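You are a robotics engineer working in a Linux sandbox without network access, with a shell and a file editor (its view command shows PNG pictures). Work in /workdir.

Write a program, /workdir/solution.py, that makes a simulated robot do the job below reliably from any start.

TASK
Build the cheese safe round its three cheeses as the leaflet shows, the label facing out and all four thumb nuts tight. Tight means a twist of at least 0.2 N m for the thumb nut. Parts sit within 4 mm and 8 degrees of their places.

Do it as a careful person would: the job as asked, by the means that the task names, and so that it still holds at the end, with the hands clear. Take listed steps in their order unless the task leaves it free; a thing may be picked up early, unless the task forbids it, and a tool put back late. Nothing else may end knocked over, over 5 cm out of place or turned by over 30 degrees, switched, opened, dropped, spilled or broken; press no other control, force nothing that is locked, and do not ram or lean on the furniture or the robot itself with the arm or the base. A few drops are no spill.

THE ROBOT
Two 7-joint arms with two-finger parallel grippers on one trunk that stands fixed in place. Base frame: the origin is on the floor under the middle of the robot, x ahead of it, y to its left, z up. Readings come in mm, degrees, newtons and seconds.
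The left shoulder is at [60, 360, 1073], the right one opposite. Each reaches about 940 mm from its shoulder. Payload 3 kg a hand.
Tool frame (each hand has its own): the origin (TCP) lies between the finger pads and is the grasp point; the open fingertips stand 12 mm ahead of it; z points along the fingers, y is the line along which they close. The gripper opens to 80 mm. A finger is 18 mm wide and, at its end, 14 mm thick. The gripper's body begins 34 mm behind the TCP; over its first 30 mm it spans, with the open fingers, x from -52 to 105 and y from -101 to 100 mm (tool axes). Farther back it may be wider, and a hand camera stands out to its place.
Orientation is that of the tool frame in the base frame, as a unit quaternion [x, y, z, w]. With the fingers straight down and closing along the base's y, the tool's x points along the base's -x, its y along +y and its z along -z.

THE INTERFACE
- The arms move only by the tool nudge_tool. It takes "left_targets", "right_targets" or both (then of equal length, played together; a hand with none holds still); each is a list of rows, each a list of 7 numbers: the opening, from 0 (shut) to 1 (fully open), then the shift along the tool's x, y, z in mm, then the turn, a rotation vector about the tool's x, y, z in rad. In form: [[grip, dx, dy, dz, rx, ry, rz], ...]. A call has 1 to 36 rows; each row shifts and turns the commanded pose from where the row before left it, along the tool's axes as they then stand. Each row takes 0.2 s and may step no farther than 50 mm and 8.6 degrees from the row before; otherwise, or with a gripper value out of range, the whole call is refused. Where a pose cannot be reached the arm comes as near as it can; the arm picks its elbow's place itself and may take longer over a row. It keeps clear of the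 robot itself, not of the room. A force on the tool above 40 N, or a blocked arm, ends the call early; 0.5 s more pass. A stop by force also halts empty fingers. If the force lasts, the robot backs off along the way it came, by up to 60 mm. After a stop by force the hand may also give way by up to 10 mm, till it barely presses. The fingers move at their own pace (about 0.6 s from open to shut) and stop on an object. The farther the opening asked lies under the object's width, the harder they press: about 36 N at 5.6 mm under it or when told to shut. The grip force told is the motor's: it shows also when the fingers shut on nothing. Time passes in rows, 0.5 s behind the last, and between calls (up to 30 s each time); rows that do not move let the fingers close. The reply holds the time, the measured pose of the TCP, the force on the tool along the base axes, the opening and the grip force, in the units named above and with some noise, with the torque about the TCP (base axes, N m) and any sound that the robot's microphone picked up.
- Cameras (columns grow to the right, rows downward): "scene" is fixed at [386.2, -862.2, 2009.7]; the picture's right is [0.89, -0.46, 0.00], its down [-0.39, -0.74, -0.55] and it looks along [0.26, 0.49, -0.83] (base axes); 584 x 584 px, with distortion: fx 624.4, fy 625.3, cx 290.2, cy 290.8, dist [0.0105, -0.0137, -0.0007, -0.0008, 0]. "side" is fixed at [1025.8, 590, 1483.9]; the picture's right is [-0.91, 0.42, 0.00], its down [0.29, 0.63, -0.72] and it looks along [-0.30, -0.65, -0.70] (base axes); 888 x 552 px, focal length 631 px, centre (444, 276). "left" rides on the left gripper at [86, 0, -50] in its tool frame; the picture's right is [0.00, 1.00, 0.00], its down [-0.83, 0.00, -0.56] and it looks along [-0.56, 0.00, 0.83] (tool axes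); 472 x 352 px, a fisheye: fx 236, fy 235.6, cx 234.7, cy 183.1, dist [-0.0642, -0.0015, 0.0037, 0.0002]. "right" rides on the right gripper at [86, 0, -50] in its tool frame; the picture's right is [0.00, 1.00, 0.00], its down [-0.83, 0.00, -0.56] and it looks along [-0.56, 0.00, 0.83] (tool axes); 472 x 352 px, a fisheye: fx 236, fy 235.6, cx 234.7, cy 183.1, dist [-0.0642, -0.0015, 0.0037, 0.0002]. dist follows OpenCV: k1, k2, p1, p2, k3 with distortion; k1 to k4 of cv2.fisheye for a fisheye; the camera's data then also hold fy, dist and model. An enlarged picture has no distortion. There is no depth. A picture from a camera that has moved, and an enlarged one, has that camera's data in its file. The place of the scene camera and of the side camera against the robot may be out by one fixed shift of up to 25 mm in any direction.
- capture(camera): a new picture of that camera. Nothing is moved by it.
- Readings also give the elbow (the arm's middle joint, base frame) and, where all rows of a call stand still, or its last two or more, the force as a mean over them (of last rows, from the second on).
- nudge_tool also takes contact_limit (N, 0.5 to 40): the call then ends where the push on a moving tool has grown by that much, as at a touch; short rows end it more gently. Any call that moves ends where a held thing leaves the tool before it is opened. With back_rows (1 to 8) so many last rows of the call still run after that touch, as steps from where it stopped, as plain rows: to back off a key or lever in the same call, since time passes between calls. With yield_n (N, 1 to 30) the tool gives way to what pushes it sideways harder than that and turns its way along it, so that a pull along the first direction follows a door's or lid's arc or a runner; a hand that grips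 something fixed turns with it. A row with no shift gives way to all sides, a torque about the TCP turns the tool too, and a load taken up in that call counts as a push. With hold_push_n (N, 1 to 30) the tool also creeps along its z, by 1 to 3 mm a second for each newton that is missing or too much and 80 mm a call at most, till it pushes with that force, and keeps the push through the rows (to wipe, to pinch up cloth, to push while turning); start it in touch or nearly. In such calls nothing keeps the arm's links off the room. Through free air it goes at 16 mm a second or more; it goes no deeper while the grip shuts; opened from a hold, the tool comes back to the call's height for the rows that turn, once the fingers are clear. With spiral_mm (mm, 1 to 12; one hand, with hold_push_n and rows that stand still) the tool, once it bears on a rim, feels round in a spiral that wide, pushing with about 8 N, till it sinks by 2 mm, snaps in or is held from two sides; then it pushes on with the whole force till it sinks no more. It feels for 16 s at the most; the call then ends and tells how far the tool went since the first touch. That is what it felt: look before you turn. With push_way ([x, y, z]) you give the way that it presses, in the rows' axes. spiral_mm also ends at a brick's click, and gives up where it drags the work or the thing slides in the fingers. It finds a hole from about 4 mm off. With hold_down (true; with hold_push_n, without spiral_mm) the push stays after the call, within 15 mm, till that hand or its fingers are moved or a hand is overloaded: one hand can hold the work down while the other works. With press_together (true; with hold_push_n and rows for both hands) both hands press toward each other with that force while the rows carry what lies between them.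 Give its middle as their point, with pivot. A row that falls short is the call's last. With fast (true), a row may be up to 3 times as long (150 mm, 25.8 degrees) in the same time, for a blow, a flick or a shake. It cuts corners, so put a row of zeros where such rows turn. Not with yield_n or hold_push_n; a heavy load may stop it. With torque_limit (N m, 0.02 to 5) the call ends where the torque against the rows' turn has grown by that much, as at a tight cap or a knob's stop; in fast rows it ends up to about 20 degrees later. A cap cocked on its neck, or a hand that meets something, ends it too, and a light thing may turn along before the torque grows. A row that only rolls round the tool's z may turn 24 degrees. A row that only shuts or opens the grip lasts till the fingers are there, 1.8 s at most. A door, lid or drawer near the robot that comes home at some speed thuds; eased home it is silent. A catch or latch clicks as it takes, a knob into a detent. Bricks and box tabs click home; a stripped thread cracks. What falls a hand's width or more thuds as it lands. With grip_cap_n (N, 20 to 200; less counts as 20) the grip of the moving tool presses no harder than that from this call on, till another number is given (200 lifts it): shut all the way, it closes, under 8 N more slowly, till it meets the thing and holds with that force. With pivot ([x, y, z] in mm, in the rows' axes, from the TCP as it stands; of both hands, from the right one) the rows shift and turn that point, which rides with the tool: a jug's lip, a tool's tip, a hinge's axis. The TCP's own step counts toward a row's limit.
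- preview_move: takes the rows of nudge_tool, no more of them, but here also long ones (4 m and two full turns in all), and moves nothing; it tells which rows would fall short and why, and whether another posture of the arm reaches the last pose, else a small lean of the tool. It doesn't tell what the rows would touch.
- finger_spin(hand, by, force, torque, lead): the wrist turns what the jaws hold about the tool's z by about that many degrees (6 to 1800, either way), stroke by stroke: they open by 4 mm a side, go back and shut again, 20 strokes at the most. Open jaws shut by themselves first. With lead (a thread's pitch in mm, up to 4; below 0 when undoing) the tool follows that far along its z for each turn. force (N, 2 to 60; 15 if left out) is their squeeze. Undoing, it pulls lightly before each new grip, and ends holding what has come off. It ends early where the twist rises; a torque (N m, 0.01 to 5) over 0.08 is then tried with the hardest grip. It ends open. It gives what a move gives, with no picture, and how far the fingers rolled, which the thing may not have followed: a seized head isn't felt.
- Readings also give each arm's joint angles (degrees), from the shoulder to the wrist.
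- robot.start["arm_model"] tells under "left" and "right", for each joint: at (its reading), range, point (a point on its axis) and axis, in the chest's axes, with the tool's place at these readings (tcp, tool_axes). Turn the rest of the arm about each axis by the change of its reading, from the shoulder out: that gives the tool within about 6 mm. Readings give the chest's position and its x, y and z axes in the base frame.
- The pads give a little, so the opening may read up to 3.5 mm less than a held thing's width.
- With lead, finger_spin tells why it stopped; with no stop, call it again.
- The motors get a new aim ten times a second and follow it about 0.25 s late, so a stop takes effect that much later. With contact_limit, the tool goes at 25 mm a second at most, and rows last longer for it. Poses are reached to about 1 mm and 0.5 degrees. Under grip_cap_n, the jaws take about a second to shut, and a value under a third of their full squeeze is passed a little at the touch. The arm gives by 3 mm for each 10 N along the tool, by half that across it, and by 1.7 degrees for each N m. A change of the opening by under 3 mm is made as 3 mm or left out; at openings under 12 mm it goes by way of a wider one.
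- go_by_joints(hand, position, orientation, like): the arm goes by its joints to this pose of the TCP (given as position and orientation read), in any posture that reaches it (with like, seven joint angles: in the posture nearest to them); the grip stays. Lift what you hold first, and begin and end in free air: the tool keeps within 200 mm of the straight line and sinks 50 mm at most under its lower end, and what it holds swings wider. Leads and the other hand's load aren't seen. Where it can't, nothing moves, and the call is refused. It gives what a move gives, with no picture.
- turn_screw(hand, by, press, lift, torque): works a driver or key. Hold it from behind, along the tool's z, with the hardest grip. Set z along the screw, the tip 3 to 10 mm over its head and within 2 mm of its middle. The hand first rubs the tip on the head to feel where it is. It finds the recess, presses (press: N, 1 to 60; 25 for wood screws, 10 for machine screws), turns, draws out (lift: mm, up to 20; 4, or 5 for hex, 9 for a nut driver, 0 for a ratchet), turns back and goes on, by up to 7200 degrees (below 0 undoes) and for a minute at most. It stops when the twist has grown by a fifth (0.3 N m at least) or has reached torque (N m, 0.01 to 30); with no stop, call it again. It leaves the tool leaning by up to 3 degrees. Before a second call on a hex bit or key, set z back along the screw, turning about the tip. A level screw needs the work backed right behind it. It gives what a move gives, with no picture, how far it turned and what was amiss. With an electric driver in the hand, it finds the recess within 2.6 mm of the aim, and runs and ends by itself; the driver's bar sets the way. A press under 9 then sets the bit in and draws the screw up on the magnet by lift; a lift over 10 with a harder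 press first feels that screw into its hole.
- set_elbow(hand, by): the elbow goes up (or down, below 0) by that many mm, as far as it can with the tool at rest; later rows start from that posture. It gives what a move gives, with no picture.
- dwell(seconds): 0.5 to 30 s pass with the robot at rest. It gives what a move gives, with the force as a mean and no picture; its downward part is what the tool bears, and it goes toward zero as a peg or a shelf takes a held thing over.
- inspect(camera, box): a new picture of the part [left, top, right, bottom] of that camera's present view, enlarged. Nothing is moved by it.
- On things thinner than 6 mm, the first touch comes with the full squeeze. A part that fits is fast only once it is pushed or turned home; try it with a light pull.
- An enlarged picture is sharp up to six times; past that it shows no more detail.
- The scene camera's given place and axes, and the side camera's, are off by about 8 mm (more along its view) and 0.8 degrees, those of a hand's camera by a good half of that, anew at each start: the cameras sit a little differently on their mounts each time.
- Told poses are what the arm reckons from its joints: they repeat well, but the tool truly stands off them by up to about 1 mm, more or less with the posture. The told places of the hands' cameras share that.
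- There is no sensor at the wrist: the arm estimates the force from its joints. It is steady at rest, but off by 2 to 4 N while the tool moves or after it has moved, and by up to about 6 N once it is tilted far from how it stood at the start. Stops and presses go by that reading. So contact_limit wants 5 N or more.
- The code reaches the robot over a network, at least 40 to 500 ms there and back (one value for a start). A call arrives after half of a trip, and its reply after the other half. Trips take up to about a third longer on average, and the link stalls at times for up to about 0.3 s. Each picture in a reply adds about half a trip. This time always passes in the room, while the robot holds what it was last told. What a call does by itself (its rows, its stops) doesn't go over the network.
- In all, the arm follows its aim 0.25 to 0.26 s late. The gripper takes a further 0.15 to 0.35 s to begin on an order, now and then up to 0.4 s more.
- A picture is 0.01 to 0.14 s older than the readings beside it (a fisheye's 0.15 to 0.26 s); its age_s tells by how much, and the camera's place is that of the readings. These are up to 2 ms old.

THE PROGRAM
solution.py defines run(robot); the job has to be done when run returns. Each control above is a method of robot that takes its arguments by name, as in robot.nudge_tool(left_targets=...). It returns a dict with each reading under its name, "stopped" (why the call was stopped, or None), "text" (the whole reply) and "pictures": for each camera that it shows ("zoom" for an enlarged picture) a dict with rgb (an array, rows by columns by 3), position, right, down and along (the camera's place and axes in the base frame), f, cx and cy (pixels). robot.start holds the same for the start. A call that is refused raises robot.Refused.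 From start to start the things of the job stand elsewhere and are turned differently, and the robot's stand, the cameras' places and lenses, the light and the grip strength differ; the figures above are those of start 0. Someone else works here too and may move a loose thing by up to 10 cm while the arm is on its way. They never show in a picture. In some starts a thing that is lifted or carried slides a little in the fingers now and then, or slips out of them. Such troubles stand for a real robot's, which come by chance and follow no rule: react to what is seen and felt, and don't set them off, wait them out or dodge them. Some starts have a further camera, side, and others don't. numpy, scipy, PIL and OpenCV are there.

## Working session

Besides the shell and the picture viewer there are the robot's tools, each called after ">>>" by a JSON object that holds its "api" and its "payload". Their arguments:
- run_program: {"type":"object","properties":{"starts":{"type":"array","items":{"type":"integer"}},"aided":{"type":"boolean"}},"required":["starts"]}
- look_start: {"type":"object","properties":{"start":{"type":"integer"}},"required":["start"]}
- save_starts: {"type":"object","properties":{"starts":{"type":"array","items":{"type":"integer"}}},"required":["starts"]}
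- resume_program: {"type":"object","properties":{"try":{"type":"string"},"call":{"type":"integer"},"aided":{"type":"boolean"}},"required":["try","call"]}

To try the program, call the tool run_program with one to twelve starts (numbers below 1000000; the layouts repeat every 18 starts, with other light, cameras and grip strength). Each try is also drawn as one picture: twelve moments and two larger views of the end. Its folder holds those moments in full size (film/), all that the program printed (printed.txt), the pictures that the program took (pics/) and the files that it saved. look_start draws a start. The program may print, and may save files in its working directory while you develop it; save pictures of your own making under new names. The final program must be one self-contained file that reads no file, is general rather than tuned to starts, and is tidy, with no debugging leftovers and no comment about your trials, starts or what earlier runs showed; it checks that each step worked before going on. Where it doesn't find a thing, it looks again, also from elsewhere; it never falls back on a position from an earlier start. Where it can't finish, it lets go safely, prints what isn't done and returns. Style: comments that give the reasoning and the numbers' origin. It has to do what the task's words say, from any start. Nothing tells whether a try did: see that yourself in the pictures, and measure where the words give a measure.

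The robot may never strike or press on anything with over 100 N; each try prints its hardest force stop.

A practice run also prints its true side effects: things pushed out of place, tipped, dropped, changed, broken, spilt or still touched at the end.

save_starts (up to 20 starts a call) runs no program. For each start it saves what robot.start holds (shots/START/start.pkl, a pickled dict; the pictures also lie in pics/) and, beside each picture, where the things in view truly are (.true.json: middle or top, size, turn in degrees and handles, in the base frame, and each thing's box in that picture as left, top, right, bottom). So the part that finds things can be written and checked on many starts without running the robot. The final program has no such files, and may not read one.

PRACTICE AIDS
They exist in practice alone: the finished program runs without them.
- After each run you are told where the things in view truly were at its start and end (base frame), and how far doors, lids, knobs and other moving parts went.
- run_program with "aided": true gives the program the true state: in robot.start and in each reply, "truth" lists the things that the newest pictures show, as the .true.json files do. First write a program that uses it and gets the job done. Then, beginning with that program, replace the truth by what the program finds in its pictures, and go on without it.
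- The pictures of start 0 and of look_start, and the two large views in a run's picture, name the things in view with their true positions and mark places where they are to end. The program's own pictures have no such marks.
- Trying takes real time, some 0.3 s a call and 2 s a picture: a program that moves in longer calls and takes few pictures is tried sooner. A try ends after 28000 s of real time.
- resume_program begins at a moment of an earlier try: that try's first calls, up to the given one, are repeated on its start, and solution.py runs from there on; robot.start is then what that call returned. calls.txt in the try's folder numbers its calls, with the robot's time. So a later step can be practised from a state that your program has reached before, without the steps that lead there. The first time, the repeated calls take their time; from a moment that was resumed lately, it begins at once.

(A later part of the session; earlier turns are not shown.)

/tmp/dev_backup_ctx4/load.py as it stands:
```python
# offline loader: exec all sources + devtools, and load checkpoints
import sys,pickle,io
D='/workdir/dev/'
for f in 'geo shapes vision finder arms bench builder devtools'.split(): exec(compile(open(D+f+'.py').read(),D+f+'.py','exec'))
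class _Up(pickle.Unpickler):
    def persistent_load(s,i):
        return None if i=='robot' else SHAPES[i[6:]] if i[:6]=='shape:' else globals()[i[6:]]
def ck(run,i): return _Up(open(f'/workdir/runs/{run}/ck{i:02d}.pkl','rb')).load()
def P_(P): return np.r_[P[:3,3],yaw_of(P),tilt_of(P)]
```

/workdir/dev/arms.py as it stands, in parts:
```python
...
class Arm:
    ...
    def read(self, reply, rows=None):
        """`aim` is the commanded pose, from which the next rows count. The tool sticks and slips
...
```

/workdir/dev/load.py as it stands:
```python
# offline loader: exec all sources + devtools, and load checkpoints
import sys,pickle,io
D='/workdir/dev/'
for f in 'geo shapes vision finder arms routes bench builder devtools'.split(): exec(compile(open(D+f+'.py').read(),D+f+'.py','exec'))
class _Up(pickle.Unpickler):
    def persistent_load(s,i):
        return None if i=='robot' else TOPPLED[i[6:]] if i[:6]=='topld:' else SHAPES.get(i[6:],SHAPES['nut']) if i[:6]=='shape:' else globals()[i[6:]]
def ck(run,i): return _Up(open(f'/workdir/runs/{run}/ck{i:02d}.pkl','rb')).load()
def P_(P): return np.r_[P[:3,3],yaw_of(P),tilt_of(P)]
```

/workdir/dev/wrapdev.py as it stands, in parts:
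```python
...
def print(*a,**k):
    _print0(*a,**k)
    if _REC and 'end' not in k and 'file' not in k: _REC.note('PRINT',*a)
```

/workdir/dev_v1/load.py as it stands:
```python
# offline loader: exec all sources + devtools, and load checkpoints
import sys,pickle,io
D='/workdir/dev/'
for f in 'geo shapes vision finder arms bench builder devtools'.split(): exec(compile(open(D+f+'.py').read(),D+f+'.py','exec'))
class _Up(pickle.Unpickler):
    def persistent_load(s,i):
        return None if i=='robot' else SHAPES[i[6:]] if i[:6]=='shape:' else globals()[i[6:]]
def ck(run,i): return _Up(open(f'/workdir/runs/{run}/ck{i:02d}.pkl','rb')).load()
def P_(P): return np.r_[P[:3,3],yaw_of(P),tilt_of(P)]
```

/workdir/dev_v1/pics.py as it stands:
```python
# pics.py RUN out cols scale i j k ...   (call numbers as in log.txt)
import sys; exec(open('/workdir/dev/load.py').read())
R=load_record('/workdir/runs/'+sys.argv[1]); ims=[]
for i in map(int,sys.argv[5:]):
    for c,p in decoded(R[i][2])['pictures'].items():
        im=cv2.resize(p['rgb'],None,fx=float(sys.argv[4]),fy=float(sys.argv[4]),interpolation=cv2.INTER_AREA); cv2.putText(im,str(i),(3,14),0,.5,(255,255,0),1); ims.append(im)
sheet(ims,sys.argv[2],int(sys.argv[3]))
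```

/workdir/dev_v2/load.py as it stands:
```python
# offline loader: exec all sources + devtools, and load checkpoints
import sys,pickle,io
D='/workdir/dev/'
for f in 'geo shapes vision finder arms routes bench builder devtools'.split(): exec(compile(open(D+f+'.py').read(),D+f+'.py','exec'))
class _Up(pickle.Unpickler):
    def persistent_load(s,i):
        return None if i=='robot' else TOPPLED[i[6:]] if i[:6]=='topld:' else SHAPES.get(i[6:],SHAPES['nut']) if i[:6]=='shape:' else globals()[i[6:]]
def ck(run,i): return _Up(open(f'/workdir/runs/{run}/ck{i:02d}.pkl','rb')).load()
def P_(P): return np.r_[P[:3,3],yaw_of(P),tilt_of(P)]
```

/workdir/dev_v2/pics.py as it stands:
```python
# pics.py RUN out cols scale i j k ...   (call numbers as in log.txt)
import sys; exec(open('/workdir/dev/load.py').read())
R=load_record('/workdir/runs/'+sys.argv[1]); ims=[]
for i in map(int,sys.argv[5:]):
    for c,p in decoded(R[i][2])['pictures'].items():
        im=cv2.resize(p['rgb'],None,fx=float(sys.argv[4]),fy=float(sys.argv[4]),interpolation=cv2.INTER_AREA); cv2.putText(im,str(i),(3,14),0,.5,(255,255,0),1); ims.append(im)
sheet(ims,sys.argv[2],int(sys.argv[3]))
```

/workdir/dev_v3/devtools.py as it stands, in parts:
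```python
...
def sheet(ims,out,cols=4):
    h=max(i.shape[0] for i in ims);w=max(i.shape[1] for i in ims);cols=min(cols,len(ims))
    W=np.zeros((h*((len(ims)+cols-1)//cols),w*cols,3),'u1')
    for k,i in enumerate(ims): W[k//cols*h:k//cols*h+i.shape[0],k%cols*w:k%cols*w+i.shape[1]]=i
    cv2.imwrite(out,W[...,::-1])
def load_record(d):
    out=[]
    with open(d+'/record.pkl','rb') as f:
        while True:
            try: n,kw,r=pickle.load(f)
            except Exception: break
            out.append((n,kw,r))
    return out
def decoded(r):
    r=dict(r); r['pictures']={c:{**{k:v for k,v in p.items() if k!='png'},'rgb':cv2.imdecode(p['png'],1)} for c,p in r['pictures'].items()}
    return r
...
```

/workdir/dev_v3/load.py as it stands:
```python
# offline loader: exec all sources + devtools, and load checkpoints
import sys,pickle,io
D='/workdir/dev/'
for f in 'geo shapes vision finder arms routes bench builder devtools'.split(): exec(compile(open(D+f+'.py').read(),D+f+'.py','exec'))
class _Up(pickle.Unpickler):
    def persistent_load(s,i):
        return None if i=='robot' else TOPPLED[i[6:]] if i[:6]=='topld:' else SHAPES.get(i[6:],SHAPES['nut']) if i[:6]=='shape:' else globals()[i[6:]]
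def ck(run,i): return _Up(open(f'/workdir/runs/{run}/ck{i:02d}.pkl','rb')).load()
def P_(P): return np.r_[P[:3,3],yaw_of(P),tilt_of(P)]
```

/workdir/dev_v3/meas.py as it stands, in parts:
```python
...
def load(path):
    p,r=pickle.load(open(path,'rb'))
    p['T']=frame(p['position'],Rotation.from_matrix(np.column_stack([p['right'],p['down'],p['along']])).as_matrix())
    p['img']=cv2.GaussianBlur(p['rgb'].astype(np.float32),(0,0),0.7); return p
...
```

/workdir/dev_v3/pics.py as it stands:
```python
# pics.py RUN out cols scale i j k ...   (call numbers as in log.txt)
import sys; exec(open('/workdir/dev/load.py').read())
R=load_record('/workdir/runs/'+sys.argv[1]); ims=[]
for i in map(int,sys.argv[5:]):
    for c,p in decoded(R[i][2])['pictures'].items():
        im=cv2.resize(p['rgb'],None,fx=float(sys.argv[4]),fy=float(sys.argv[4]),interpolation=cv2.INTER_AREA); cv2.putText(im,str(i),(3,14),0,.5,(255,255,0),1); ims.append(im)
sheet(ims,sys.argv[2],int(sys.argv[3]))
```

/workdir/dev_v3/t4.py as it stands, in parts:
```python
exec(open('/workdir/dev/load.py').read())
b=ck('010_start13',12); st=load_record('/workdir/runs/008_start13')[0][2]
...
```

```bash
cd /workdir; cat dev/vision.py
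```

```text
# ----------------------------------------------------------------------------
# Pictures, and fitting the parts' edges to them
# ----------------------------------------------------------------------------

def nominal_mount():
    """The hand camera's frame (right, down, along) in the tool frame."""
    c, s = np.cos(np.radians(34.2)), np.sin(np.radians(34.2))
    return frame((86, 0, -50), np.array([[0, 1, 0], [-c, 0, -s], [-s, 0, c]]).T)


def spread(x, y, z, rx, ry, rz):
    """Standard deviations of a step, given in mm and degrees."""
    return np.r_[x, y, z, np.radians([rx, ry, rz])]


# How far a pose may be from the guess. A standing thing is free in its plane;
# a held one can sink and swing between the pads (tool axes).
STANDING = spread(10, 10, 0.3, 0.1, 0.1, 10)
STANDING_ROUND = spread(10, 10, 0.3, 0.1, 0.1, 0.01)
PROPPED = spread(10, 10, 6, 6, 6, 10)
GRIPPED = spread(0.4, 0.5, 4, 0.4, 5, 0.4)
SWUNG = spread(0.1, 0.5, 0.1, 0.4, 5, 0.4)
SEATED = spread(3, 3, 3, 1, 1, 3)
GRIPPED_ROUND = spread(2, 0.7, 3, 0.5, 3, 0.01)
SUNK = spread(0.01, 0.7, 3, 0.01, 0.01, 0.01)   # of a nut the fingers leave too little in view to tell more
ACROSS_PADS = spread(0.01, 0.7, 0.01, 0.8, 0.01, 0.5)
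IN_SOCKET = spread(3, 3, 0.5, 0.1, 0.1, 2)
HELD_OUT = spread(10, 1.5, 6, 0.7, 5, 0.7)      # a panel in the other hand, in its own axes
UNBOUND = spread(20, 20, 10, 2, 2, 10)
MOUNT_ERROR = spread(5, 5, 5, 0.6, 0.6, 0.6)        # as the robot's description gives it
ARM_ERROR = spread(0.3, 0.3, 0.3, 0.06, 0.06, 0.06)  # told against true pose, view by view


def told_pose(picture):
    return frame(picture["position"], np.column_stack([picture["right"], picture["down"], picture["along"]]))


class Camera:
    def __init__(self, hand, picture, tool):
        self.hand = hand
        self.lens = {key: value for key, value in picture.items() if key != "rgb"}
        self.told_mount = inverse(tool) @ told_pose(picture)
        self.mount = nominal_mount()    # the true one, once calibrated
        self.table_tone = None      # the table's colour in it, as a white balance


def to_pixels(lens, points):
    """Project points that are given in the camera's frame."""
    x, y, z = points.T
    if lens.get("model") == "fisheye":
        radius = np.maximum(np.hypot(x, y), 1e-9)
        angle = np.minimum(np.arctan2(radius, z), 1.6)
        scale = angle * np.polyval(np.r_[np.array(lens["dist"])[::-1], 1.0], angle ** 2) / radius
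    else:
        scale = 1 / np.maximum(z, 1e-3)
    return np.column_stack([lens["cx"] + lens["f"] * scale * x,
                            lens["cy"] + lens.get("fy", lens["f"]) * scale * y])


def blocked(eye, points, boxes):
    """Which lines of sight from the eye to the points pass through one of the boxes?"""
    if not len(boxes) or not len(points):
        return np.zeros(len(points), bool)
    rays = points - eye
    rays = np.where(np.abs(rays) < 1e-9, 1e-9, rays)[:, None]
    a, b = (boxes[:, 0] - eye) / rays, (boxes[:, 1] - eye) / rays
    enter, leave = np.minimum(a, b).max(2), np.maximum(a, b).min(2)
    return ((enter < leave) & (enter < 1) & (leave > 0)).any(1)


def grown(boxes, by):
    return boxes + np.array([[-by], [by]])


class View:
    """One picture of a hand camera. The arm creeps by half a millimetre after
    a move, so the tool's pose is taken from the picture's own data."""

    def __init__(self, picture, camera, opening):
        self.lens = {key: value for key, value in picture.items() if key != "rgb"}
        self.rgb = cv2.GaussianBlur(picture["rgb"].astype(np.float32), (0, 0), 0.7)
        self.camera, self.tool = camera, told_pose(picture) @ inverse(camera.told_mount)
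        self.error = np.eye(4)      # how far the tool truly stood off its told pose
        boxes = hand_boxes(opening)
        self.fingers = grown(np.r_[boxes[:1], boxes[-6:]], 1.0)

    def eye(self):
        return self.tool @ self.error @ self.camera.mount

    def seen_pose(self, part):
        """The part's pose in the camera's frame."""
        if part.hand == self.camera.hand:
            return inverse(self.camera.mount) @ part.pose
        return inverse(self.eye()) @ part.pose

    def shows(self, points):
        """Which points (camera frame) lie in the picture and clear of the hand?"""
        pixels = to_pixels(self.lens, points)
        height, width = self.rgb.shape[:2]
        good = (points[:, 2] > 5) & (pixels > 3).all(1) & (pixels < (width - 4, height - 4)).all(1)
        # The lens gives a round picture, 60 degrees to each side.
        good &= points[:, 2] > np.cos(np.radians(57)) * np.linalg.norm(points, axis=1)
        mount = self.camera.mount
        good[good] = ~blocked(mount[:3, 3], apply(mount, points[good]), self.fingers)
        return good

    def usable(self, pixels):
        """Which pixels show the room rather than the hand or the lens's black corners?"""
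        mask = np.zeros(self.rgb.shape[:2], np.uint8)
        mask[3:-3, 3:-3] = 1
        if self.lens.get("model") == "fisheye":
            rows, columns = np.indices(mask.shape)
            mask &= np.hypot(columns - self.lens["cx"], rows - self.lens["cy"]) < 0.93 * self.lens["f"]
        for low, high in self.fingers:
            seen = apply(inverse(self.camera.mount), lattice(low, high, 12))
            outline = to_pixels(self.lens, seen[seen[:, 2] > 8]).astype(np.int32)
            cv2.fillConvexPoly(mask, cv2.convexHull(outline), 0)
        pixels = pixels.astype(np.float32)
        return cv2.remap(mask, pixels[..., 0], pixels[..., 1], cv2.INTER_NEAREST)

    def colours(self, pixels):
        pixels = np.asarray(pixels, np.float32)
        return cv2.remap(self.rgb, pixels[..., 0], pixels[..., 1], cv2.INTER_LINEAR,
                         borderMode=cv2.BORDER_REPLICATE)


def step_jacobian(points, gradients):
    """How gradient . point changes with a small step of the points' frame."""
    return np.hstack([gradients, np.cross(points, gradients)])


class Trace:
    """The edge points of one part that one view can show, and how strong an
    edge the picture has at each distance across them."""

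    def __init__(self, view, part, others, reach):
        self.view, self.part = view, part
        pose = view.seen_pose(part)
        eye = inverse(pose)[:3, 3]
        points, directions = part.shape.seen_from(eye)
        keep = view.shows(apply(pose, points))
        keep[keep] = ~blocked(eye, points[keep], grown(part.shape.boxes, -0.35))
        for other in others:
            if other is not part and keep.any():
                into = inverse(view.seen_pose(other))
                keep[keep] = ~blocked(into[:3, 3], apply(into @ pose, points[keep]), other.shape.bulk)
        rays = points - eye
        keep &= np.linalg.norm(np.cross(rays, directions), axis=1) > 0.2 * np.linalg.norm(rays, axis=1)
        self.points, directions = points[keep], directions[keep]
        self.count = len(self.points)
        if not self.count:
            return
        seen = apply(pose, self.points)
        self.pixels = to_pixels(view.lens, seen)
        tangents = to_pixels(view.lens, apply(pose, self.points + 0.1 * directions)) - self.pixels
        tangents /= np.linalg.norm(tangents, axis=1)[:, None]
        self.normals = tangents[:, ::-1] * (1, -1)
        self.scale = view.lens["f"] / np.linalg.norm(seen, axis=1)      # pixels per mm
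        width = int(min(reach * np.median(self.scale), 90)) + 3
        self.pitch = 0.5 if width < 25 else 1.0
        offsets = np.arange(-width, width + 0.1, self.pitch)
        across = self.pixels[:, None] + offsets[None, :, None] * self.normals[:, None]
        profile = sum(view.colours(across + k * tangents[:, None]) for k in (-1.5, 0, 1.5)) / 3
        # Contrast per pixel against the brightness there, so that shade and exposure don't count.
        change = np.linalg.norm(profile[:, 2:] - profile[:, :-2], axis=2) / (2 * self.pitch)
        self.strength = change / (np.linalg.norm(profile[:, 1:-1], axis=2) + 30)
        self.offsets = offsets[1:-1]

    def pick_edges(self, reach):
        """Take the likeliest edge within about `reach` mm of each point."""
        s, rows = self.strength, np.arange(self.count)
        peak = np.zeros_like(s)
        peak[:, 1:-1] = (s[:, 1:-1] >= s[:, 2:]) & (s[:, 1:-1] > s[:, :-2])
        self.window = np.maximum(reach * self.scale, 1.5)
        nearness = np.exp(-(self.offsets / self.window[:, None]) ** 2)
        best = np.argmax(peak * np.sqrt(s) * nearness, 1).clip(1, s.shape[1] - 2)
        before, at, after = s[rows, best - 1], s[rows, best], s[rows, best + 1]
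        offset = self.offsets[best] + 0.5 * self.pitch * (before - after) / np.minimum(before - 2 * at + after, -1e-9)
        self.weight = peak[rows, best] * np.clip((at - 0.008) / 0.03, 0, 1)
        self.found = self.pixels + offset.clip(-99, 99)[:, None] * self.normals

    def linearise(self):
        """Misfit in pixels, and its change with steps of the part, the mount and the tool."""
        view, part = self.view, self.part
        pose = view.seen_pose(part)
        seen = apply(pose, self.points)
        pixels = to_pixels(view.lens, seen)
        gradients = np.column_stack([((to_pixels(view.lens, seen + 0.01 * axis) - pixels) * self.normals).sum(1)
                                     for axis in np.eye(3)]) / 0.01
        mount = view.camera.mount
        in_tool = step_jacobian(apply(mount, seen), gradients @ mount[:3, :3].T)
        if part.hand == view.camera.hand:
            by_part, by_tool = in_tool, 0 * in_tool
        else:
            into = inverse(step_axes(part, part.pose)) @ part.pose @ inverse(pose)
            by_part, by_tool = step_jacobian(apply(into, seen), gradients @ into[:3, :3].T), -in_tool
        misfit = ((pixels - self.found) * self.normals).sum(1)
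        return misfit, by_part, -step_jacobian(seen, gradients), by_tool


def step_axes(part, pose):
    """Steps of a held part are taken in the tool's axes, those of others in level axes that turn with them."""
    return np.eye(4) if part.hand else placed(*apply(pose, part.shape.middle)[:2], pose[2, 3], yaw_of(pose))


def stepped(part, pose, step):
    axes = step_axes(part, pose)
    return axes @ from_step(step) @ inverse(axes) @ pose


def solve(traces, priors, calibrate=False):
    """Robust least squares over the parts' poses, each view's arm error and,
    on request, the cameras' mounts. priors: {part: (guess, spread)}."""
    views = list(dict.fromkeys(t.view for t in traces))
    cameras = list(dict.fromkeys(v.camera for v in views)) if calibrate else []
    from_several_places = any(gap(view.tool, views[0].tool)[0] > 3 for view in views)
    unknowns = list(priors) + (views if from_several_places else []) + cameras
    slot = {u: slice(6 * i, 6 * i + 6) for i, u in enumerate(unknowns)}
    for _ in range(4):
        normal, right = np.zeros((6 * len(unknowns),) * 2), np.zeros(6 * len(unknowns))
        for unknown, s in slot.items():
            if unknown in priors:
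                guess, sigma = priors[unknown]
                axes = step_axes(unknown, guess)
                off = inverse(axes) @ unknown.pose @ inverse(guess) @ axes
            elif unknown in views:
                off, sigma = unknown.error, ARM_ERROR
            else:
                off, sigma = inverse(nominal_mount()) @ unknown.mount, MOUNT_ERROR
            normal[s, s] += np.diag(sigma ** -2)
            right[s] -= to_step(off) / sigma ** 2
        for trace in traces:
            misfit, *jacobians = trace.linearise()
            # Neighbouring points share their errors, so each counts as rather uncertain.
            noise = np.hypot(0.5, 0.4 * trace.scale)
            weight = trace.weight / (noise ** 2 * (1 + (2.5 * misfit / trace.window) ** 2) ** 2)
            blocks = [(slot[u], j) for u, j in zip((trace.part, trace.view.camera, trace.view), jacobians) if u in slot]
            for s, j in blocks:
                right[s] -= j.T @ (weight * misfit)
                for t, k in blocks:
                    normal[s, t] += j.T @ (weight[:, None] * k)
        step = np.linalg.solve(normal, right)
        for unknown, s in slot.items():
            if unknown in priors:
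                unknown.pose = stepped(unknown, unknown.pose, step[s])
            elif unknown in views:
                unknown.error = unknown.error @ from_step(step[s])
            else:
                unknown.mount = unknown.mount @ from_step(step[s])


def traces_of(views, parts, others, reach):
    traces = [Trace(view, part, others, 2 * reach) for view in views for part in parts]
    traces = [t for t in traces if t.count >= 8]
    for trace in traces:
        trace.pick_edges(reach)
    return traces


def snap(part, views, others, sigma, reach):
    """Try a grid of steps in the part's three freest directions and take the
    one that lays most of its edges on edges of the pictures."""
    traces = traces_of(views, [part], others, reach)
    if not traces:
        return
    by_part = [t.linearise()[1] for t in traces]
    motion = np.sqrt(np.mean(np.vstack([j / t.scale[:, None] for j, t in zip(by_part, traces)]) ** 2, 0))
    free = np.argsort(-motion * sigma)[:3]
    limit = np.minimum(0.7 * reach / np.maximum(motion[free], 1e-9), 2.5 * sigma[free])
    counts = np.clip(np.ceil(9 * limit * motion[free] / (0.7 * reach)), 0, 9).astype(int)
    grid = np.stack(np.meshgrid(*[np.linspace(-m, m, 2 * n + 1) for m, n in zip(limit, counts)]), -1).reshape(-1, 3)
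    score, total = np.zeros(len(grid)), 0
    for trace, jacobian in zip(traces, by_part):
        some = slice(None, None, 1 + trace.count // 250)
        blur = max(1, int(0.1 * reach * np.median(trace.scale) / trace.pitch))
        strength = trace.strength[some] / (trace.strength[some] + 0.04)
        strength = cv2.blur(cv2.dilate(strength, np.ones((1, 2 * (blur // 2) + 1))), (2 * blur + 1, 1))
        index = (grid @ jacobian[some][:, free].T - trace.offsets[0]) / trace.pitch
        index = np.rint(index).astype(int).clip(0, strength.shape[1] - 1)
        score += strength[np.arange(len(strength)), index].sum(1)
        total += len(strength)
    step = np.zeros(6)
    step[free] = grid[np.argmax(score / total - 0.01 * ((grid / limit) ** 2).sum(1))]
    part.pose = stepped(part, part.pose, step)


def support(traces, part):
    """The share of the part's visible edge points that lie on an edge of the pictures."""
    hits = [t.weight * (np.abs(t.linearise()[0]) < np.maximum(0.5 * t.scale, 0.7)) for t in traces if t.part is part]
    return float(np.mean(np.concatenate(hits))) if hits else 0.0


FROM_AFAR = (3, 2, 1.2, 0.8, 0.6)   # mm within which edges are taken, round by round, after a rough guess


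def fit(views, freedoms, others=(), reach=6.0, widths=(1.5, 0.8, 0.6)):
    """Fit parts ({part: spread}) that lie within `reach` mm of their poses. Returns each part's support."""
    others = list(dict.fromkeys([*others, *freedoms]))
    priors = {part: (part.pose, sigma) for part, sigma in freedoms.items()}
    for part, sigma in freedoms.items():
        for width in (reach, reach / 3):
            if width >= 2:
                snap(part, views, others, sigma, width)
    for width in widths:
        traces = traces_of(views, freedoms, others, width)
        solve(traces, priors)
    return {part: support(traces, part) for part in freedoms}


def fit_held(view, part, sigma, others):
    """Fit a part in the fingers. It may have sunk and swung since the last look, so several
    guesses are tried; the one that it hasn't moved wins a close call. Returns the support."""
    last, best, most = part.pose, part.pose, 0.0
    for swing in (0, -2, 2, -4, 4, -6, 6, -9, 9) if sigma[4] > 0.01 else (0,):
        for sink in np.arange(0, 15, 3.5) if sigma[2] > 1 else (0,):
            part.pose = shift(z=sink) @ turn("y", swing) @ last
            found = fit([view], {part: sigma}, others, reach=0, widths=(2.5, 1.2, 0.6))[part]
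            if found > most + 0.02:
                best, most = part.pose, found
        if most > 0.93:
            break
    part.pose = best
    return most


class EndFace:
    """A panel held by its top rail shows the camera little but one end face, as a narrow
    strip. Edge fitting can't tell there how it has sunk or swung. The shades along
    the strip's middle can: they give the angles of its foot, the rail's joint and its top."""

    PITCH = 0.05
    ANGLES = np.arange(3.0, 58.0, PITCH)    # from the tool's z, towards the fingers

    def __init__(self, view, panel):
        self.eye, self.pose = view.camera.mount[:3, 3], panel.pose
        self.end = panel.shape.high[0] * np.sign(panel.pose[0, 0])
        eye, angles = apply(inverse(panel.pose), self.eye), np.radians(self.ANGLES)
        rays = np.column_stack([-np.sin(angles), 0 * angles, np.cos(angles)]) @ panel.pose[:3, :3]
        to_end = (self.end - eye[0]) / rays[:, 0]
        lengths = np.maximum(np.where(to_end > 0, to_end, np.inf).clip(0, 190), (PANEL_HEIGHT - eye[2]) / rays[:, 2])
        middle = (eye + rays * lengths[:, None]) * (1, 0, 1)
        pixels = np.array([to_pixels(view.lens, apply(view.seen_pose(panel), middle + (0, y, 0)))
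                           for y in np.linspace(-1.2, 1.2, 9)])
        self.shade = np.log(view.colours(pixels).mean(0) + 15)
        self.slope = gaussian_filter1d(self.shade, 3, axis=0, order=1) / self.PITCH

    def angle(self, pose, height):
        x, _, z = apply(pose, (self.end, 0, height)) - self.eye
        return np.degrees(np.arctan2(-x, z))

    def foot(self):
        """Walk down the plain stile to the first change of shade by 15 % that lasts
        for 0.8 degrees. The lower rail's joint, just before it, is half as wide."""
        start = np.searchsorted(self.ANGLES, self.angle(self.pose, 0) + 11)
        for i in range(start, 20, -1):
            plain = np.median(self.shade[i + 6:i + 50], axis=0)
            if np.linalg.norm(self.shade[i - 16:i] - plain, axis=1).min() > 0.15:
                near = slice(i - 6, i + 8)
                return self.ANGLES[near][np.linalg.norm(self.slope[near], axis=1).argmax()]
        return None

    def measured_pose(self):
        """For each sink the foot's angle gives the swing; the right sink lays the top and the joint on lines."""
        foot = self.foot()
        if foot is None:
            return None
        lines = gaussian_filter1d(np.linalg.norm(self.slope, axis=1), 4)
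        best, most = None, 0.0
        for sink in np.arange(-6, 16, 0.1):
            swings = np.array([-15, -5, 0, 5, 15])
            feet = [self.angle(shift(z=sink) @ turn("y", swing) @ self.pose, 0) for swing in swings]
            pose = shift(z=sink) @ turn("y", np.interp(-foot, -np.array(feet), swings)) @ self.pose
            score = np.sqrt(np.interp([self.angle(pose, PANEL_HEIGHT), self.angle(pose, RAIL)], self.ANGLES, lines)).sum()
            if score > most:
                best, most = pose, score
        return best

    def moved_since(self, earlier):
        """By how many degrees the top and the joint have moved in the picture; the foot may be hidden."""
        low, high = np.searchsorted(self.ANGLES, [self.angle(self.pose, RAIL) - 1.5, self.angle(self.pose, PANEL_HEIGHT) + 1.5])
        shifts = np.arange(-60, 61)
        return self.PITCH * abs(shifts[np.argmax([(earlier.slope[low:high] * np.roll(self.slope, n, 0)[low:high]).sum() for n in shifts])])


def shows_label(view, panel):
    """The label, 60 mm long, is white on the blue top rail. So on its
    face the rail's middle is at least half as red again as its ends."""
    pose = view.seen_pose(panel)
    side = np.sign(inverse(pose)[1, 3])
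    middle, ends = (view.colours(to_pixels(view.lens, apply(pose, points))[None])[0, :, 0].mean()
                    for xs in (range(-24, 25, 3), (-46, -42, -38, 38, 42, 46))
                    for points in [[(x, 3 * side, RAIL + z) for x in xs for z in (4, 7, 10)]])
    return middle > 1.5 * ends


def label_side(view, panel):
    """The sign of y on the panel's labelled face."""
    return np.sign(inverse(view.seen_pose(panel))[1, 3]) * (1 if shows_label(view, panel) else -1)
```

```bash
cd /workdir; cat dev/devtools.py; grep -n "close\|wide labelled panel sup 0.[5-9]" runs/019_start39/log.txt | tail -12 | cut -c1-150; echo; grep -n "close\|wide labelled panel sup 0.[5-9]\|INJECT" runs/019_start43/log.txt | tail -12 | cut -c1-150; python3 dev/pics.py 019_start39 /tmp/a.png 3 1 616 618 620
```

```text
import pickle, json, glob, time
np.set_printoptions(suppress=True,precision=2,linewidth=160)
def load_view(path,cams):
    p,r=pickle.load(open(path,'rb'))
    h='left' if np.linalg.norm(p['position']-r['left_position'])<110 else 'right'
    return View(p,cams[h],frame(r[h+'_position'],Rotation.from_quat(r[h+'_orientation']).as_matrix()),r[h+'_gripper_width'])
KIND={'cheese safe base':'base','grooved post':'post','slatted rack':'rack','long gauze panel':'long panel','short gauze panel':'short panel','labelled gauze panel':'labelled panel','cheese safe roof':'roof','thumb nut':'nut'}
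def truth_parts(s):
    T={}
    for f in glob.glob(f'/workdir/shots/{s}/pics/*.true.json'):
        for t in json.load(open(f))['things']: T[(t['name'],tuple(t['centre']))]=t
    out=[]
    for t in T.values():
        k=KIND.get(t['name'],t['name']); P=placed(*t['centre'][:2],t['foot_top_z'][0],t['yaw'])
        if k=='labelled panel': P=P@shift(y=5.5)
        out.append(Part(k,P))
    return out
def overlay(view,parts,others=(),scale=1):
    im=cv2.resize(view.rgb.clip(0,255).astype('u1'),None,fx=scale,fy=scale,interpolation=cv2.INTER_CUBIC)
    for t in traces_of([view],parts,list(parts)+list(others),0.6):
        good=t.weight*(np.abs(t.linearise()[0])<np.maximum(.5*t.scale,.7))>.3
        for q,g in zip((t.pixels+.5)*scale-.5,good): cv2.circle(im,(int(q[0]*16),int(q[1]*16)),11,(0,255,255) if g else (255,0,255),-1,cv2.LINE_AA,4)
    return im
def sheet(ims,out,cols=4):
    h=max(i.shape[0] for i in ims);w=max(i.shape[1] for i in ims);cols=min(cols,len(ims))
    W=np.zeros((h*((len(ims)+cols-1)//cols),w*cols,3),'u1')
    for k,i in enumerate(ims): W[k//cols*h:k//cols*h+i.shape[0],k%cols*w:k%cols*w+i.shape[1]]=i
    cv2.imwrite(out,W[...,::-1])
def load_record(d):
    out=[]
    with open(d+'/record.pkl','rb') as f:
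        while True:
            try: n,kw,r=pickle.load(f)
            except Exception: break
            out.append((n,kw,r))
    return out
def decoded(r):
    r=dict(r); r['pictures']={c:{**{k:v for k,v in p.items() if k!='png'},'rgb':cv2.imdecode(p['png'],1)} for c,p in r['pictures'].items()}
    return r
def views_of(d,cams,only=None,off=0):
    V={}; last=None
    for i,(n,kw,r) in enumerate(load_record(d)):
        if isinstance(r,str): continue
        if 'left_position' in r: last=r
        if n in('capture','inspect') and (only is None or i+off in only):
            h=kw['camera']
            if h not in cams: continue
            p=list(decoded(r)['pictures'].values())[0]
            V[i+off]=View(p,cams[h],last[h+'_gripper_width'])
    return V
def errs(a,b): return to_step(inverse(a)@b)*[1,1,1,57.3,57.3,57.3]
344:[338 684]   make_out close short panel sup 0.89 middle [692.15  24.47 743.59] yaw 72 tilt 90 up [-0.  1.  0.]
385:[384 793]   make_out close short panel sup 0.86 middle [593.54  22.58 743.58] yaw 152 tilt 90 up [-0.  1. -0.]
492:[502 1031]   make_out wide labelled panel sup 0.88 middle [ 670.87 -135.2   752.39] yaw 88 tilt 96 up [-0.04  0.99 -0.1 ]
496:[508 1048]   make_out close labelled panel sup 0.79 middle [ 670.62 -134.82  752.87] yaw 88 tilt 96 up [-0.04  0.99 -0.1 ]
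547:[564 1172]   make_out wide labelled panel sup 0.89 middle [ 738.31 -123.81  749.69] yaw 88 tilt 90 up [-0.07  1.   -0.  ]
551:[570 1186]   make_out close labelled panel sup 0.49 middle [ 738.35 -122.45  750.92] yaw 88 tilt 90 up [-0.1   0.99  0.  ]
571:[582 1236]   make_out wide labelled panel sup 0.88 middle [ 737.79 -123.73  748.77] yaw 88 tilt 90 up [-0.08  1.   -0.  ]
575:[588 1258]   make_out close labelled panel sup 0.47 middle [ 738.24 -122.39  750.78] yaw 87 tilt 90 up [-0.1   0.99 -0.  ]
595:[594 1299]   make_out wide labelled panel sup 0.90 middle [ 738.26 -123.91  749.67] yaw 88 tilt 90 up [-0.07  1.   -0.  ]
600:[602 1323]   make_out close labelled panel sup 0.48 middle [ 738.14 -122.41  750.73] yaw 87 tilt 90 up [-0.1   0.99 -0.  ]
620:[614 1373]   make_out wide labelled panel sup 0.90 middle [ 738.11 -124.17  749.31] yaw 88 tilt 90 up [-0.07  1.   -0.01]
624:[620 1394]   make_out close labelled panel sup 0.48 middle [ 738.23 -122.74  750.75] yaw 88 tilt 90 up [-0.1  1.  -0. ]

529:[558 1126]   make_out wide labelled panel sup 0.90 middle [740.47 -32.01 749.44] yaw 134 tilt 90 up [-0.06  1.   -0.01]
533:[564 1140]   make_out close labelled panel sup 0.80 middle [740.62 -31.78 749.89] yaw 134 tilt 90 up [-0.07  1.    0.  ]
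570:[604 1227]   make_out wide labelled panel sup 0.87 middle [609.36  45.94 749.15] yaw 143 tilt 87 up [-0.07  1.    0.05]
574:[610 1241]   make_out close labelled panel sup 0.37 middle [608.69  46.11 743.05] yaw 143 tilt 90 up [-0.  1.  0.]
596:[622 1290]   make_out wide labelled panel sup 0.88 middle [608.83  45.79 749.3 ] yaw 143 tilt 87 up [-0.07  1.    0.06]
600:[628 1311]   make_out close labelled panel sup 0.39 middle [608.54  45.66 742.94] yaw 143 tilt 90 up [-0.  1.  0.]
612:[634 1350]   make_out close labelled panel sup 0.26 middle [552.22  88.86 743.18] yaw 143 tilt 90 up [-0.  1. -0.]
625:[642 1398]   make_out wide labelled panel sup 0.86 middle [609.34  46.09 749.2 ] yaw 143 tilt 87 up [-0.07  1.    0.05]
629:[648 1412]   make_out close labelled panel sup 0.36 middle [608.65  45.83 742.92] yaw 143 tilt 90 up [-0.  1.  0.]
639:[654 1445]   make_out close labelled panel sup 0.29 middle [545.98  93.52 742.92] yaw 143 tilt 90 up [-0.  1. -0.]
654:[666 1494]   make_out wide labelled panel sup 0.86 middle [609.    45.47 749.2 ] yaw 143 tilt 87 up [-0.07  1.    0.06]
658:[672 1516]   make_out close labelled panel sup 0.38 middle [608.61  45.98 743.06] yaw 143 tilt 90 up [-0.  1.  0.]
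```

View /tmp/a.png

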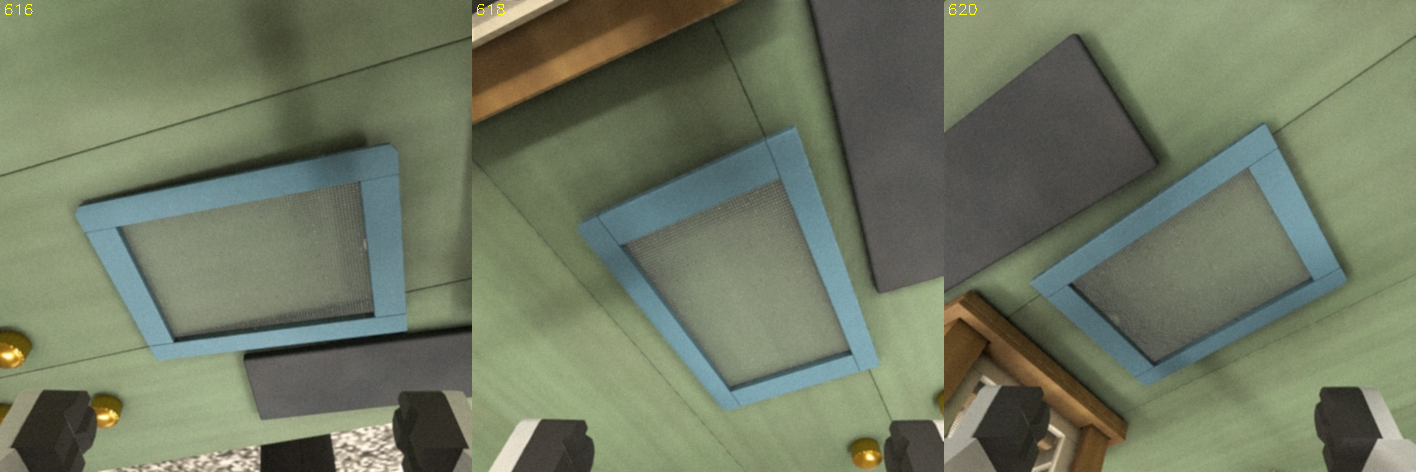

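```bash
cd /workdir; cat /tmp/sl.py; python3 /tmp/sl.py 013 014 015 016 017 018 019 2>&1 | cut -c1-220 | tail -70
```

```text
import glob,re,sys
for d in sorted(sum((glob.glob(f'/workdir/runs/{r}_start*') for r in sys.argv[1:]),[])):
    L=open(d+'/log.txt').read().split('\n'); step=''
    for i,l in enumerate(L):
        if '=====' in l: step=l.split('=====')[1].strip()
        if 'PRINT Starting' in l and ('left the tool;' in l or 'has left the fingers' in l):
            p=[x for x in L[max(0,i-4):i] if ' play ' in x][-1]; hand='l' if 'left hand' in l else 'r'
            m=re.search(r' '+hand+r'\d+ \[([^\]]*)\]',p) or re.search(r' l\d+ \[([^\]]*)\]',p)
            st=[round(float(v)) for v in m.group(1).split()]
            nxt=[]
            for x in L[i+1:]:
                if 'make_out close' in x: nxt.append(x)
                elif nxt and ' fit ' in x or 'EXC' in x or '=====' in x or 'PRINT' in x or 'contact_limit' in x and nxt: break
            b=max(nxt,key=lambda x:float(re.search(r'sup (\S+)',x).group(1)),default='')
            print(d[-11:].replace('_start',':'),step,hand,st,'CL' if 'contact' in p else '','->',re.sub(r'\.\d+| +(?= )','',re.sub(r'.*close |up.*','',b.replace('sup 0.','s'))))
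014:18 6 ashed cheese r [642, -269, 931, 271, 0, 0]  -> 
014:18 9 post 2 l [763, 158, 1008, 44, 0, 0]  -> 
014:19 19 nut 3 r [602, -342, 942, 243, 0, 0]  -> 
014:20 1 clear the roof out of the way r [784, -480, 812, 250, 0, 0]  -> 
014:20 17 nut 1 r [594, 101, 906, 270, 0, 0]  -> 
014:20 17 nut 1 r [642, -134, 959, 267, 0, 0]  -> 
016:18 5 goat cheese r [702, -303, 877, 271, 0, 0]  -> goat cheese s
016:18 5 goat cheese r [698, -276, 860, 181, 0, 0]  -> goat cheese s99 middle [ 699 -263 755] yaw 2 tilt 0 
016:18 7 washed cheese r [704, -266, 823, 270, 0, 0]  -> washed cheese s
016:18 8 post 1 r [738, -121, 886, 264, 0, 0]  -> post s96 middle [741 -67 804] yaw 78 tilt 0 
016:18 9 post 2 r [660, 100, 884, 210, 0, 0]  -> post s98 middle [660 99 804] yaw 30 tilt 0 
016:18 10 post 3 r [740, -218, 890, 107, 0, 0]  -> post s96 middle [ 739 -192 805] yaw 42 tilt 0 
016:18 13 short panel l [669, 193, 879, 190, -35, 1]  -> short panel s68 middle [702 148 743] yaw 1 tilt 90 
016:18 14 short panel r [657, -302, 939, 185, 0, 0]  -> short panel s59 middle [ 744 -427 821] yaw 90 tilt 0 
016:20 3 rack r [713, -430, 781, 177, 0, 0]  -> rack s91 middle [ 679 -391 754] yaw 88 tilt 0 
016:20 11 post 4 r [807, -239, 959, 355, 0, 0]  -> post s94 middle [ 800 -232 804] yaw -96 tilt 0 
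016:20 18 nut 2 r [691, -44, 771, 262, 0, 0]  -> nut s94 middle [644 -4 749] yaw -14 tilt 0 
016:25 5 goat cheese r [717, -244, 786, 264, 0, 0]  -> goat cheese s96 middle [ 711 -197 755] yaw -2 tilt 0 
017:29 11 post 4 l [659, 266, 883, 113, 0, 0]  -> post s98 middle [610 263 752] yaw 137 tilt 90 
017:30 7 washed cheese r [701, -274, 856, 268, 0, 0]  -> washed cheese s
017:30 7 washed cheese r [740, -237, 781, 270, 55, 0]  -> washed cheese s
017:30 12 long panel r [763, -253, 885, 270, 0, 0]  -> long panel s68 middle [ 802 -148 743] yaw 90 tilt 90 
017:31 11 post 4 l [751, -11, 883, 120, 0, 0]  -> post s92 middle [736 1 804] yaw 127 tilt 0 
017:31 12 long panel r [788, -494, 966, 269, 0, 0]  -> long panel s75 middle [ 790 -481 801] yaw 90 tilt 0 
017:32 1 clear the roof out of the way r [789, -546, 787, 266, 0, 0]  -> roof s97 middle [ 797 -489 756] yaw 87 tilt 0 
017:32 7 washed cheese r [732, -179, 779, 269, 0, 0]  -> washed cheese s99 middle [ 725 -144 758] yaw -1 tilt 180 
017:32 8 post 1 r [754, -275, 1042, 176, 0, 0]  -> post s87 middle [ 815 -343 752] yaw 16 tilt 90 
017:32 11 post 4 r [727, -256, 779, 234, 5, 0]  -> post s92 middle [ 739 -210 752] yaw 124 tilt 90 
017:32 11 post 4 r [768, -250, 885, 300, 0, 0]  -> post s92 middle [ 768 -250 804] yaw 30 tilt 0 
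017:34 8 post 1 r [668, 111, 885, 252, 0, 0]  -> post s91 middle [664 108 804] yaw -108 tilt 0 
017:34 8 post 1 r [666, 110, 886, 252, 0, 0]  -> post s86 middle [665 109 804] yaw -108 tilt 0 
018:40 6 ashed cheese r [652, -264, 874, 267, 0, 0]  -> ashed cheese s72 middle [ 653 -253 771] yaw 0 tilt 0 
018:40 8 post 1 r [669, 81, 885, 289, 0, 0]  -> post s95 middle [669 82 804 ] yaw -70 tilt 0 
018:40 10 post 3 r [742, -213, 887, 140, 0, 0]  -> post s97 middle [ 741 -187 804] yaw 65 tilt 0 
018:41 1 clear the roof out of the way r [845, -412, 798, 276, 0, 0]  -> roof s
018:41 10 post 3 r [738, 274, 885, 101, 0, 0]  -> post s99 middle [737 274 804] yaw 12 tilt 0 
018:41 11 post 4 l [661, 285, 882, 120, 0, 0]  -> post s97 middle [641 304 752] yaw 119 tilt 90 
018:42 1 clear the roof out of the way r [782, -548, 786, 268, 0, 0]  -> roof s91 middle [ 790 -490 757] yaw 88 tilt 0 
018:42 1 clear the roof out of the way r [744, -628, 786, 233, 0, 0]  -> roof s92 middle [ 758 -611 757] yaw 66 tilt 0 
018:42 11 post 4 l [675, 142, 884, 104, 1, 0]  -> post s95 middle [676 176 804] yaw 2 tilt 0 
018:42 11 post 4 r [741, -166, 886, 194, 0, 0]  -> post s92 middle [ 743 -142 804] yaw -54 tilt 0 
018:42 12 long panel l [729, -46, 775, 90, 0, 0]  -> nut s98 middle [736 10 749] yaw 3 tilt 0 
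018:45 3 rack r [635, -521, 781, 182, 0, 0]  -> rack s96 middle [ 643 -439 754] yaw 91 tilt 0 
018:45 8 post 1 r [743, -553, 932, 90, 0, 0] CL -> post s50 middle [ 669 -569 773] yaw 90 tilt 90 
018:45 8 post 1 r [783, -232, 1038, 180, 0, 0]  -> post s96 middle [ 881 -219 752] yaw 84 tilt 90 
018:45 8 post 1 r [820, -214, 865, 180, -21, 0]  -> post s96 middle [ 863 -216 752] yaw 85 tilt 90 
018:46 17 nut 1 r [671, -26, 770, 255, 0, 0]  -> nut s95 middle [671 -26 749] yaw -5 tilt 0 
018:48 14 short panel r [683, -310, 1011, 174, 0, 0]  -> short panel s53 middle [ 713 -304 805] yaw -1 tilt 3 
019:29 9 post 2 r [616, 184, 886, 210, 0, 0]  -> post s96 middle [615 184 804] yaw 120 tilt 0 
019:29 10 post 3 l [668, 234, 885, 121, 0, 0]  -> post s96 middle [668 232 804 ] yaw 31 tilt 0 
019:29 10 post 3 l [658, 194, 881, 151, 0, 0]  -> post s96 middle [645 154 752 ] yaw 162 tilt 90 
019:29 10 post 3 r [710, -269, 923, 109, 0, 0]  -> post s97 middle [ 729 -243 804] yaw 40 tilt 0 
019:29 13 short panel l [678, 296, 886, 120, -35, 0]  -> short panel s39 middle [ 534 -552 909] yaw -0 tilt 90 
019:30 13 short panel r [729, -239, 885, 248, 0, 0]  -> short panel s81 middle [ 677 -191 750] yaw 82 tilt 96 
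019:41 9 post 2 r [812, -255, 972, 356, 0, 0]  -> post s97 middle [ 810 -251 804] yaw 175 tilt 0 
019:42 9 post 2 r [770, -213, 961, 181, 0, 0]  -> post s95 middle [ 768 -209 804] yaw -176 tilt 0 
019:42 9 post 2 r [772, -219, 1055, 267, 0, 0]  -> post s97 middle [787 -96. 752] yaw 161 tilt 90 
019:42 12 long panel r [740, -226, 883, 270, 0, 1]  -> long panel s70 middle [ 696 -130 748] yaw 93 tilt 94 
019:49 10 post 3 l [704, 61, 882, 105, 0, 0]  -> post s85 middle [738 118 756] yaw 96 tilt 90 
019:49 18 nut 2 r [711, -197, 832, 259, 0, 0]  -> nut s91 middle [ 698 -182 748] yaw -4 tilt 0 
```

```bash
cd /workdir; for s in 38 40 51 29; do echo == $s; grep -n "INJECT\|PRINT\|close\|wide .* panel sup 0.[5-9]" runs/019_start$s/log.txt | tail -14 | cut -c1-150; done; ls runs/019_start40/film | head -20
```

```text
== 38
253:[246 411] INJECT long panel right 13 23
257:[249 417] PRINT Starting the step again: the held thing left the tool (injected).
264:[258 432]   make_out wide long panel sup 0.68 middle [ 839.66 -357.49  754.61] yaw 70 tilt 98 up [-0.04  0.99 -0.14]
268:[264 447]   make_out close long panel sup 0.84 middle [ 839.4  -357.01  755.17] yaw 70 tilt 98 up [-0.04  0.99 -0.13]
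289:[264 447] PRINT 
== 40
68:[60 101] PRINT Starting the step again: the base isn't where it was.
77:[73 129]   make_out close base sup 0.84 middle [ 684.85 -445.65  822.77] yaw 89 tilt 0 up [-0. -0.  1.]
285:[265 484] INJECT long panel right 14 26
289:[268 491] PRINT Starting the step again: the held thing left the tool (injected).
300:[283 521]   make_out close long panel sup 0.38 middle [ 795.93 -356.62  797.28] yaw -95 tilt 27 up [-0.01  0.46  0.89]
325:[295 568]   make_out wide long panel sup 0.57 middle [ 795.7  -356.63  795.14] yaw -94 tilt 28 up [0.   0.46 0.89]
329:[301 597]   make_out close long panel sup 0.59 middle [ 795.11 -356.64  796.69] yaw -94 tilt 28 up [-0.    0.47  0.88]
364:[301 597] PRINT 
== 51
539:[552 1037]   make_out close short panel sup 0.24 middle [ 607.71 -725.94  812.  ] yaw 135 tilt 0 up [-0.  0.  1.]
546:[558 1064]   make_out close short panel sup 0.34 middle [ 559.87 -540.58  908.94] yaw 125 tilt 90 up [-0.  1. -0.]
558:[564 1081]   make_out wide short panel sup 0.50 middle [ 530.42 -382.53  801.49] yaw 96 tilt 0 up [0. 0. 1.]
562:[570 1121]   make_out close short panel sup 0.38 middle [ 513.02 -384.14  799.41] yaw 90 tilt 23 up [-0.   -0.39  0.92]
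563:[570 1121]   make_out wide short panel sup 0.55 middle [ 548.03 -463.95  801.47] yaw 90 tilt 0 up [-0.  0.  1.]
567:[576 1136]   make_out close short panel sup 0.32 middle [ 532.6  -478.14  801.15] yaw 90 tilt 14 up [ 0.   -0.24  0.97]
573:[582 1153]   make_out close short panel sup 0.31 middle [ 500.77 -400.21  801.45] yaw 36 tilt 0 up [-0. -0.  1.]
587:[594 1171]   make_out wide short panel sup 0.51 middle [ 552.71 -545.12  804.94] yaw 102 tilt 6 up [-0.01  0.11  0.99]
591:[600 1211]   make_out close short panel sup 0.30 middle [ 538.72 -555.47  801.41] yaw 98 tilt 0 up [0. 0. 1.]
595:[600 1211]   make_out wide short panel sup 0.50 middle [ 553.73 -577.34  816.9 ] yaw 100 tilt 20 up [0.34 0.   0.94]
599:[606 1236]   make_out close short panel sup 0.31 middle [ 541.26 -590.84  801.81] yaw 92 tilt 0 up [ 0. -0.  1.]
600:[606 1236]   make_out wide short panel sup 0.56 middle [ 547.11 -551.27  801.5 ] yaw 90 tilt 0 up [-0.  0.  1.]
604:[612 1250]   make_out close short panel sup 0.30 middle [ 537.19 -556.53  801.69] yaw 96 tilt 0 up [-0. -0.  1.]
619:[612 1250] PRINT 
== 29
250:[248 470] PRINT Starting the step again: stopped in row 29 (right hand): the held thing left the tool; the commanded pose is now the measured one.
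261:[263 500]   make_out close post sup 0.97 middle [ 729.64 -243.67  804.56] yaw 40 tilt 0 up [ 0. -0.  1.]
269:[275 531]   make_out close base sup 0.66 middle [ 678.21 -441.33  823.56] yaw 85 tilt 0 up [ 0. -0.  1.]
371:[380 712] PRINT Starting the step again: stopped in row 8 (left hand): the held thing left the tool; the commanded pose is now the measured one.
382:[392 732]   make_out wide short panel sup 0.50 middle [525.49 116.18 801.43] yaw 64 tilt 0 up [-0.  0.  1.]
386:[398 756]   make_out close short panel sup 0.29 middle [508.54 115.51 801.55] yaw 73 tilt 0 up [0. 0. 1.]
391:[404 769]   make_out close short panel sup 0.31 middle [520.14 112.39 798.58] yaw 90 tilt 31 up [-0.   -0.52  0.86]
396:[410 782]   make_out close short panel sup 0.28 middle [516.3  135.38 801.42] yaw 84 tilt 0 up [-0.  0.  1.]
428:[434 865]   make_out close short panel sup 0.28 middle [525.71 117.   798.75] yaw 90 tilt 24 up [-0.01 -0.41  0.91]
429:[434 865]   make_out wide short panel sup 0.51 middle [539.36 111.38 801.37] yaw 85 tilt 0 up [-0. -0.  1.]
434:[442 886]   make_out close short panel sup 0.26 middle [525.03 106.64 801.4 ] yaw 85 tilt 0 up [ 0. -0.  1.]
439:[448 900]   make_out close short panel sup 0.28 middle [507.87 155.61 801.55] yaw 85 tilt 0 up [ 0. -0.  1.]
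466:[468 963]   make_out close short panel sup 0.39 middle [ 534.87 -552.62  909.32] yaw -0 tilt 90 up [-0.  1.  0.]
481:[468 963] PRINT 
00_0s.png
01_39s.png
02_63s.png
03_91s.png
04_121s.png
05_152s.png
06_206s.png
07_256s.png
08_323s.png
09_400s.png
10_496s.png
11_633s.png
```

```bash
cd /workdir; python3 - <<'E'
exec(open('/workdir/dev/load.py').read())
ims=[]
for run,idx in (('019_start38',(254,256,258,262)),('019_start40',(273,275,277,299)),('019_start29',(385,387,389,390)),('019_start51',(0,))):
    R=load_record('/workdir/runs/'+run)
    if run.endswith('51'):
        import re
        L=open('/workdir/runs/'+run+'/log.txt').read().split('\n'); n=[int(l[1:].split()[0]) for l in L if 'INJECT' in l]; print(n); idx=[i for i in range(n[-1],n[-1]+40) if R[i][0]=='capture'][:4]
    print(run,[(i,R[i][0]) for i in range(idx[0]-3,idx[-1]+3)])
    for i in idx:
        for c,p in decoded(R[i][2])['pictures'].items():
            im=p['rgb'].copy(); cv2.putText(im,run[-2:]+':'+str(i),(3,14),0,.5,(255,255,0),1); ims.append(im)
sheet(ims,'/tmp/a.png',4)
E
```

```text
019_start38 [(251, 'nudge_tool'), (252, 'nudge_tool'), (253, 'nudge_tool'), (254, 'capture'), (255, 'nudge_tool'), (256, 'capture'), (257, 'nudge_tool'), (258, 'capture'), (259, 'nudge_tool'), (260, 'inspect'), (261, 'nudge_tool'), (262, 'inspect'), (263, 'nudge_tool'), (264, 'inspect')]
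019_start40 [(270, 'nudge_tool'), (271, 'nudge_tool'), (272, 'nudge_tool'), (273, 'capture'), (274, 'nudge_tool'), (275, 'capture'), (276, 'nudge_tool'), (277, 'capture'), (278, 'nudge_tool'), (279, 'inspect'), (280, 'nudge_tool'), (281, 'inspect'), (282, 'nudge_tool'), (283, 'inspect'), (284, 'nudge_tool'), (285, 'capture'), (286, 'capture'), (287, 'nudge_tool'), (288, 'capture'), (289, 'capture'), (290, 'nudge_tool'), (291, 'capture'), (292, 'capture'), (293, 'nudge_tool'), (294, 'capture'), (295, 'capture'), (296, 'nudge_tool'), (297, 'inspect'), (298, 'nudge_tool'), (299, 'inspect'), (300, 'nudge_tool'), (301, 'inspect')]
019_start29 [(382, 'nudge_tool'), (383, 'nudge_tool'), (384, 'preview_move'), (385, 'nudge_tool'), (386, 'go_by_joints'), (387, 'nudge_tool'), (388, 'capture'), (389, 'nudge_tool'), (390, 'capture'), (391, 'nudge_tool'), (392, 'capture')]
[256, 503]
019_start51 [(509, 'nudge_tool'), (510, 'go_by_joints'), (511, 'nudge_tool'), (512, 'capture'), (513, 'nudge_tool'), (514, 'capture'), (515, 'nudge_tool'), (516, 'capture'), (517, 'nudge_tool'), (518, 'inspect'), (519, 'nudge_tool'), (520, 'inspect'), (521, 'nudge_tool'), (522, 'inspect'), (523, 'nudge_tool'), (524, 'inspect'), (525, 'nudge_tool'), (526, 'inspect'), (527, 'nudge_tool'), (528, 'inspect'), (529, 'nudge_tool'), (530, 'inspect'), (531, 'nudge_tool'), (532, 'inspect'), (533, 'nudge_tool'), (534, 'inspect'), (535, 'nudge_tool'), (536, 'capture'), (537, 'capture'), (538, 'nudge_tool')]
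```

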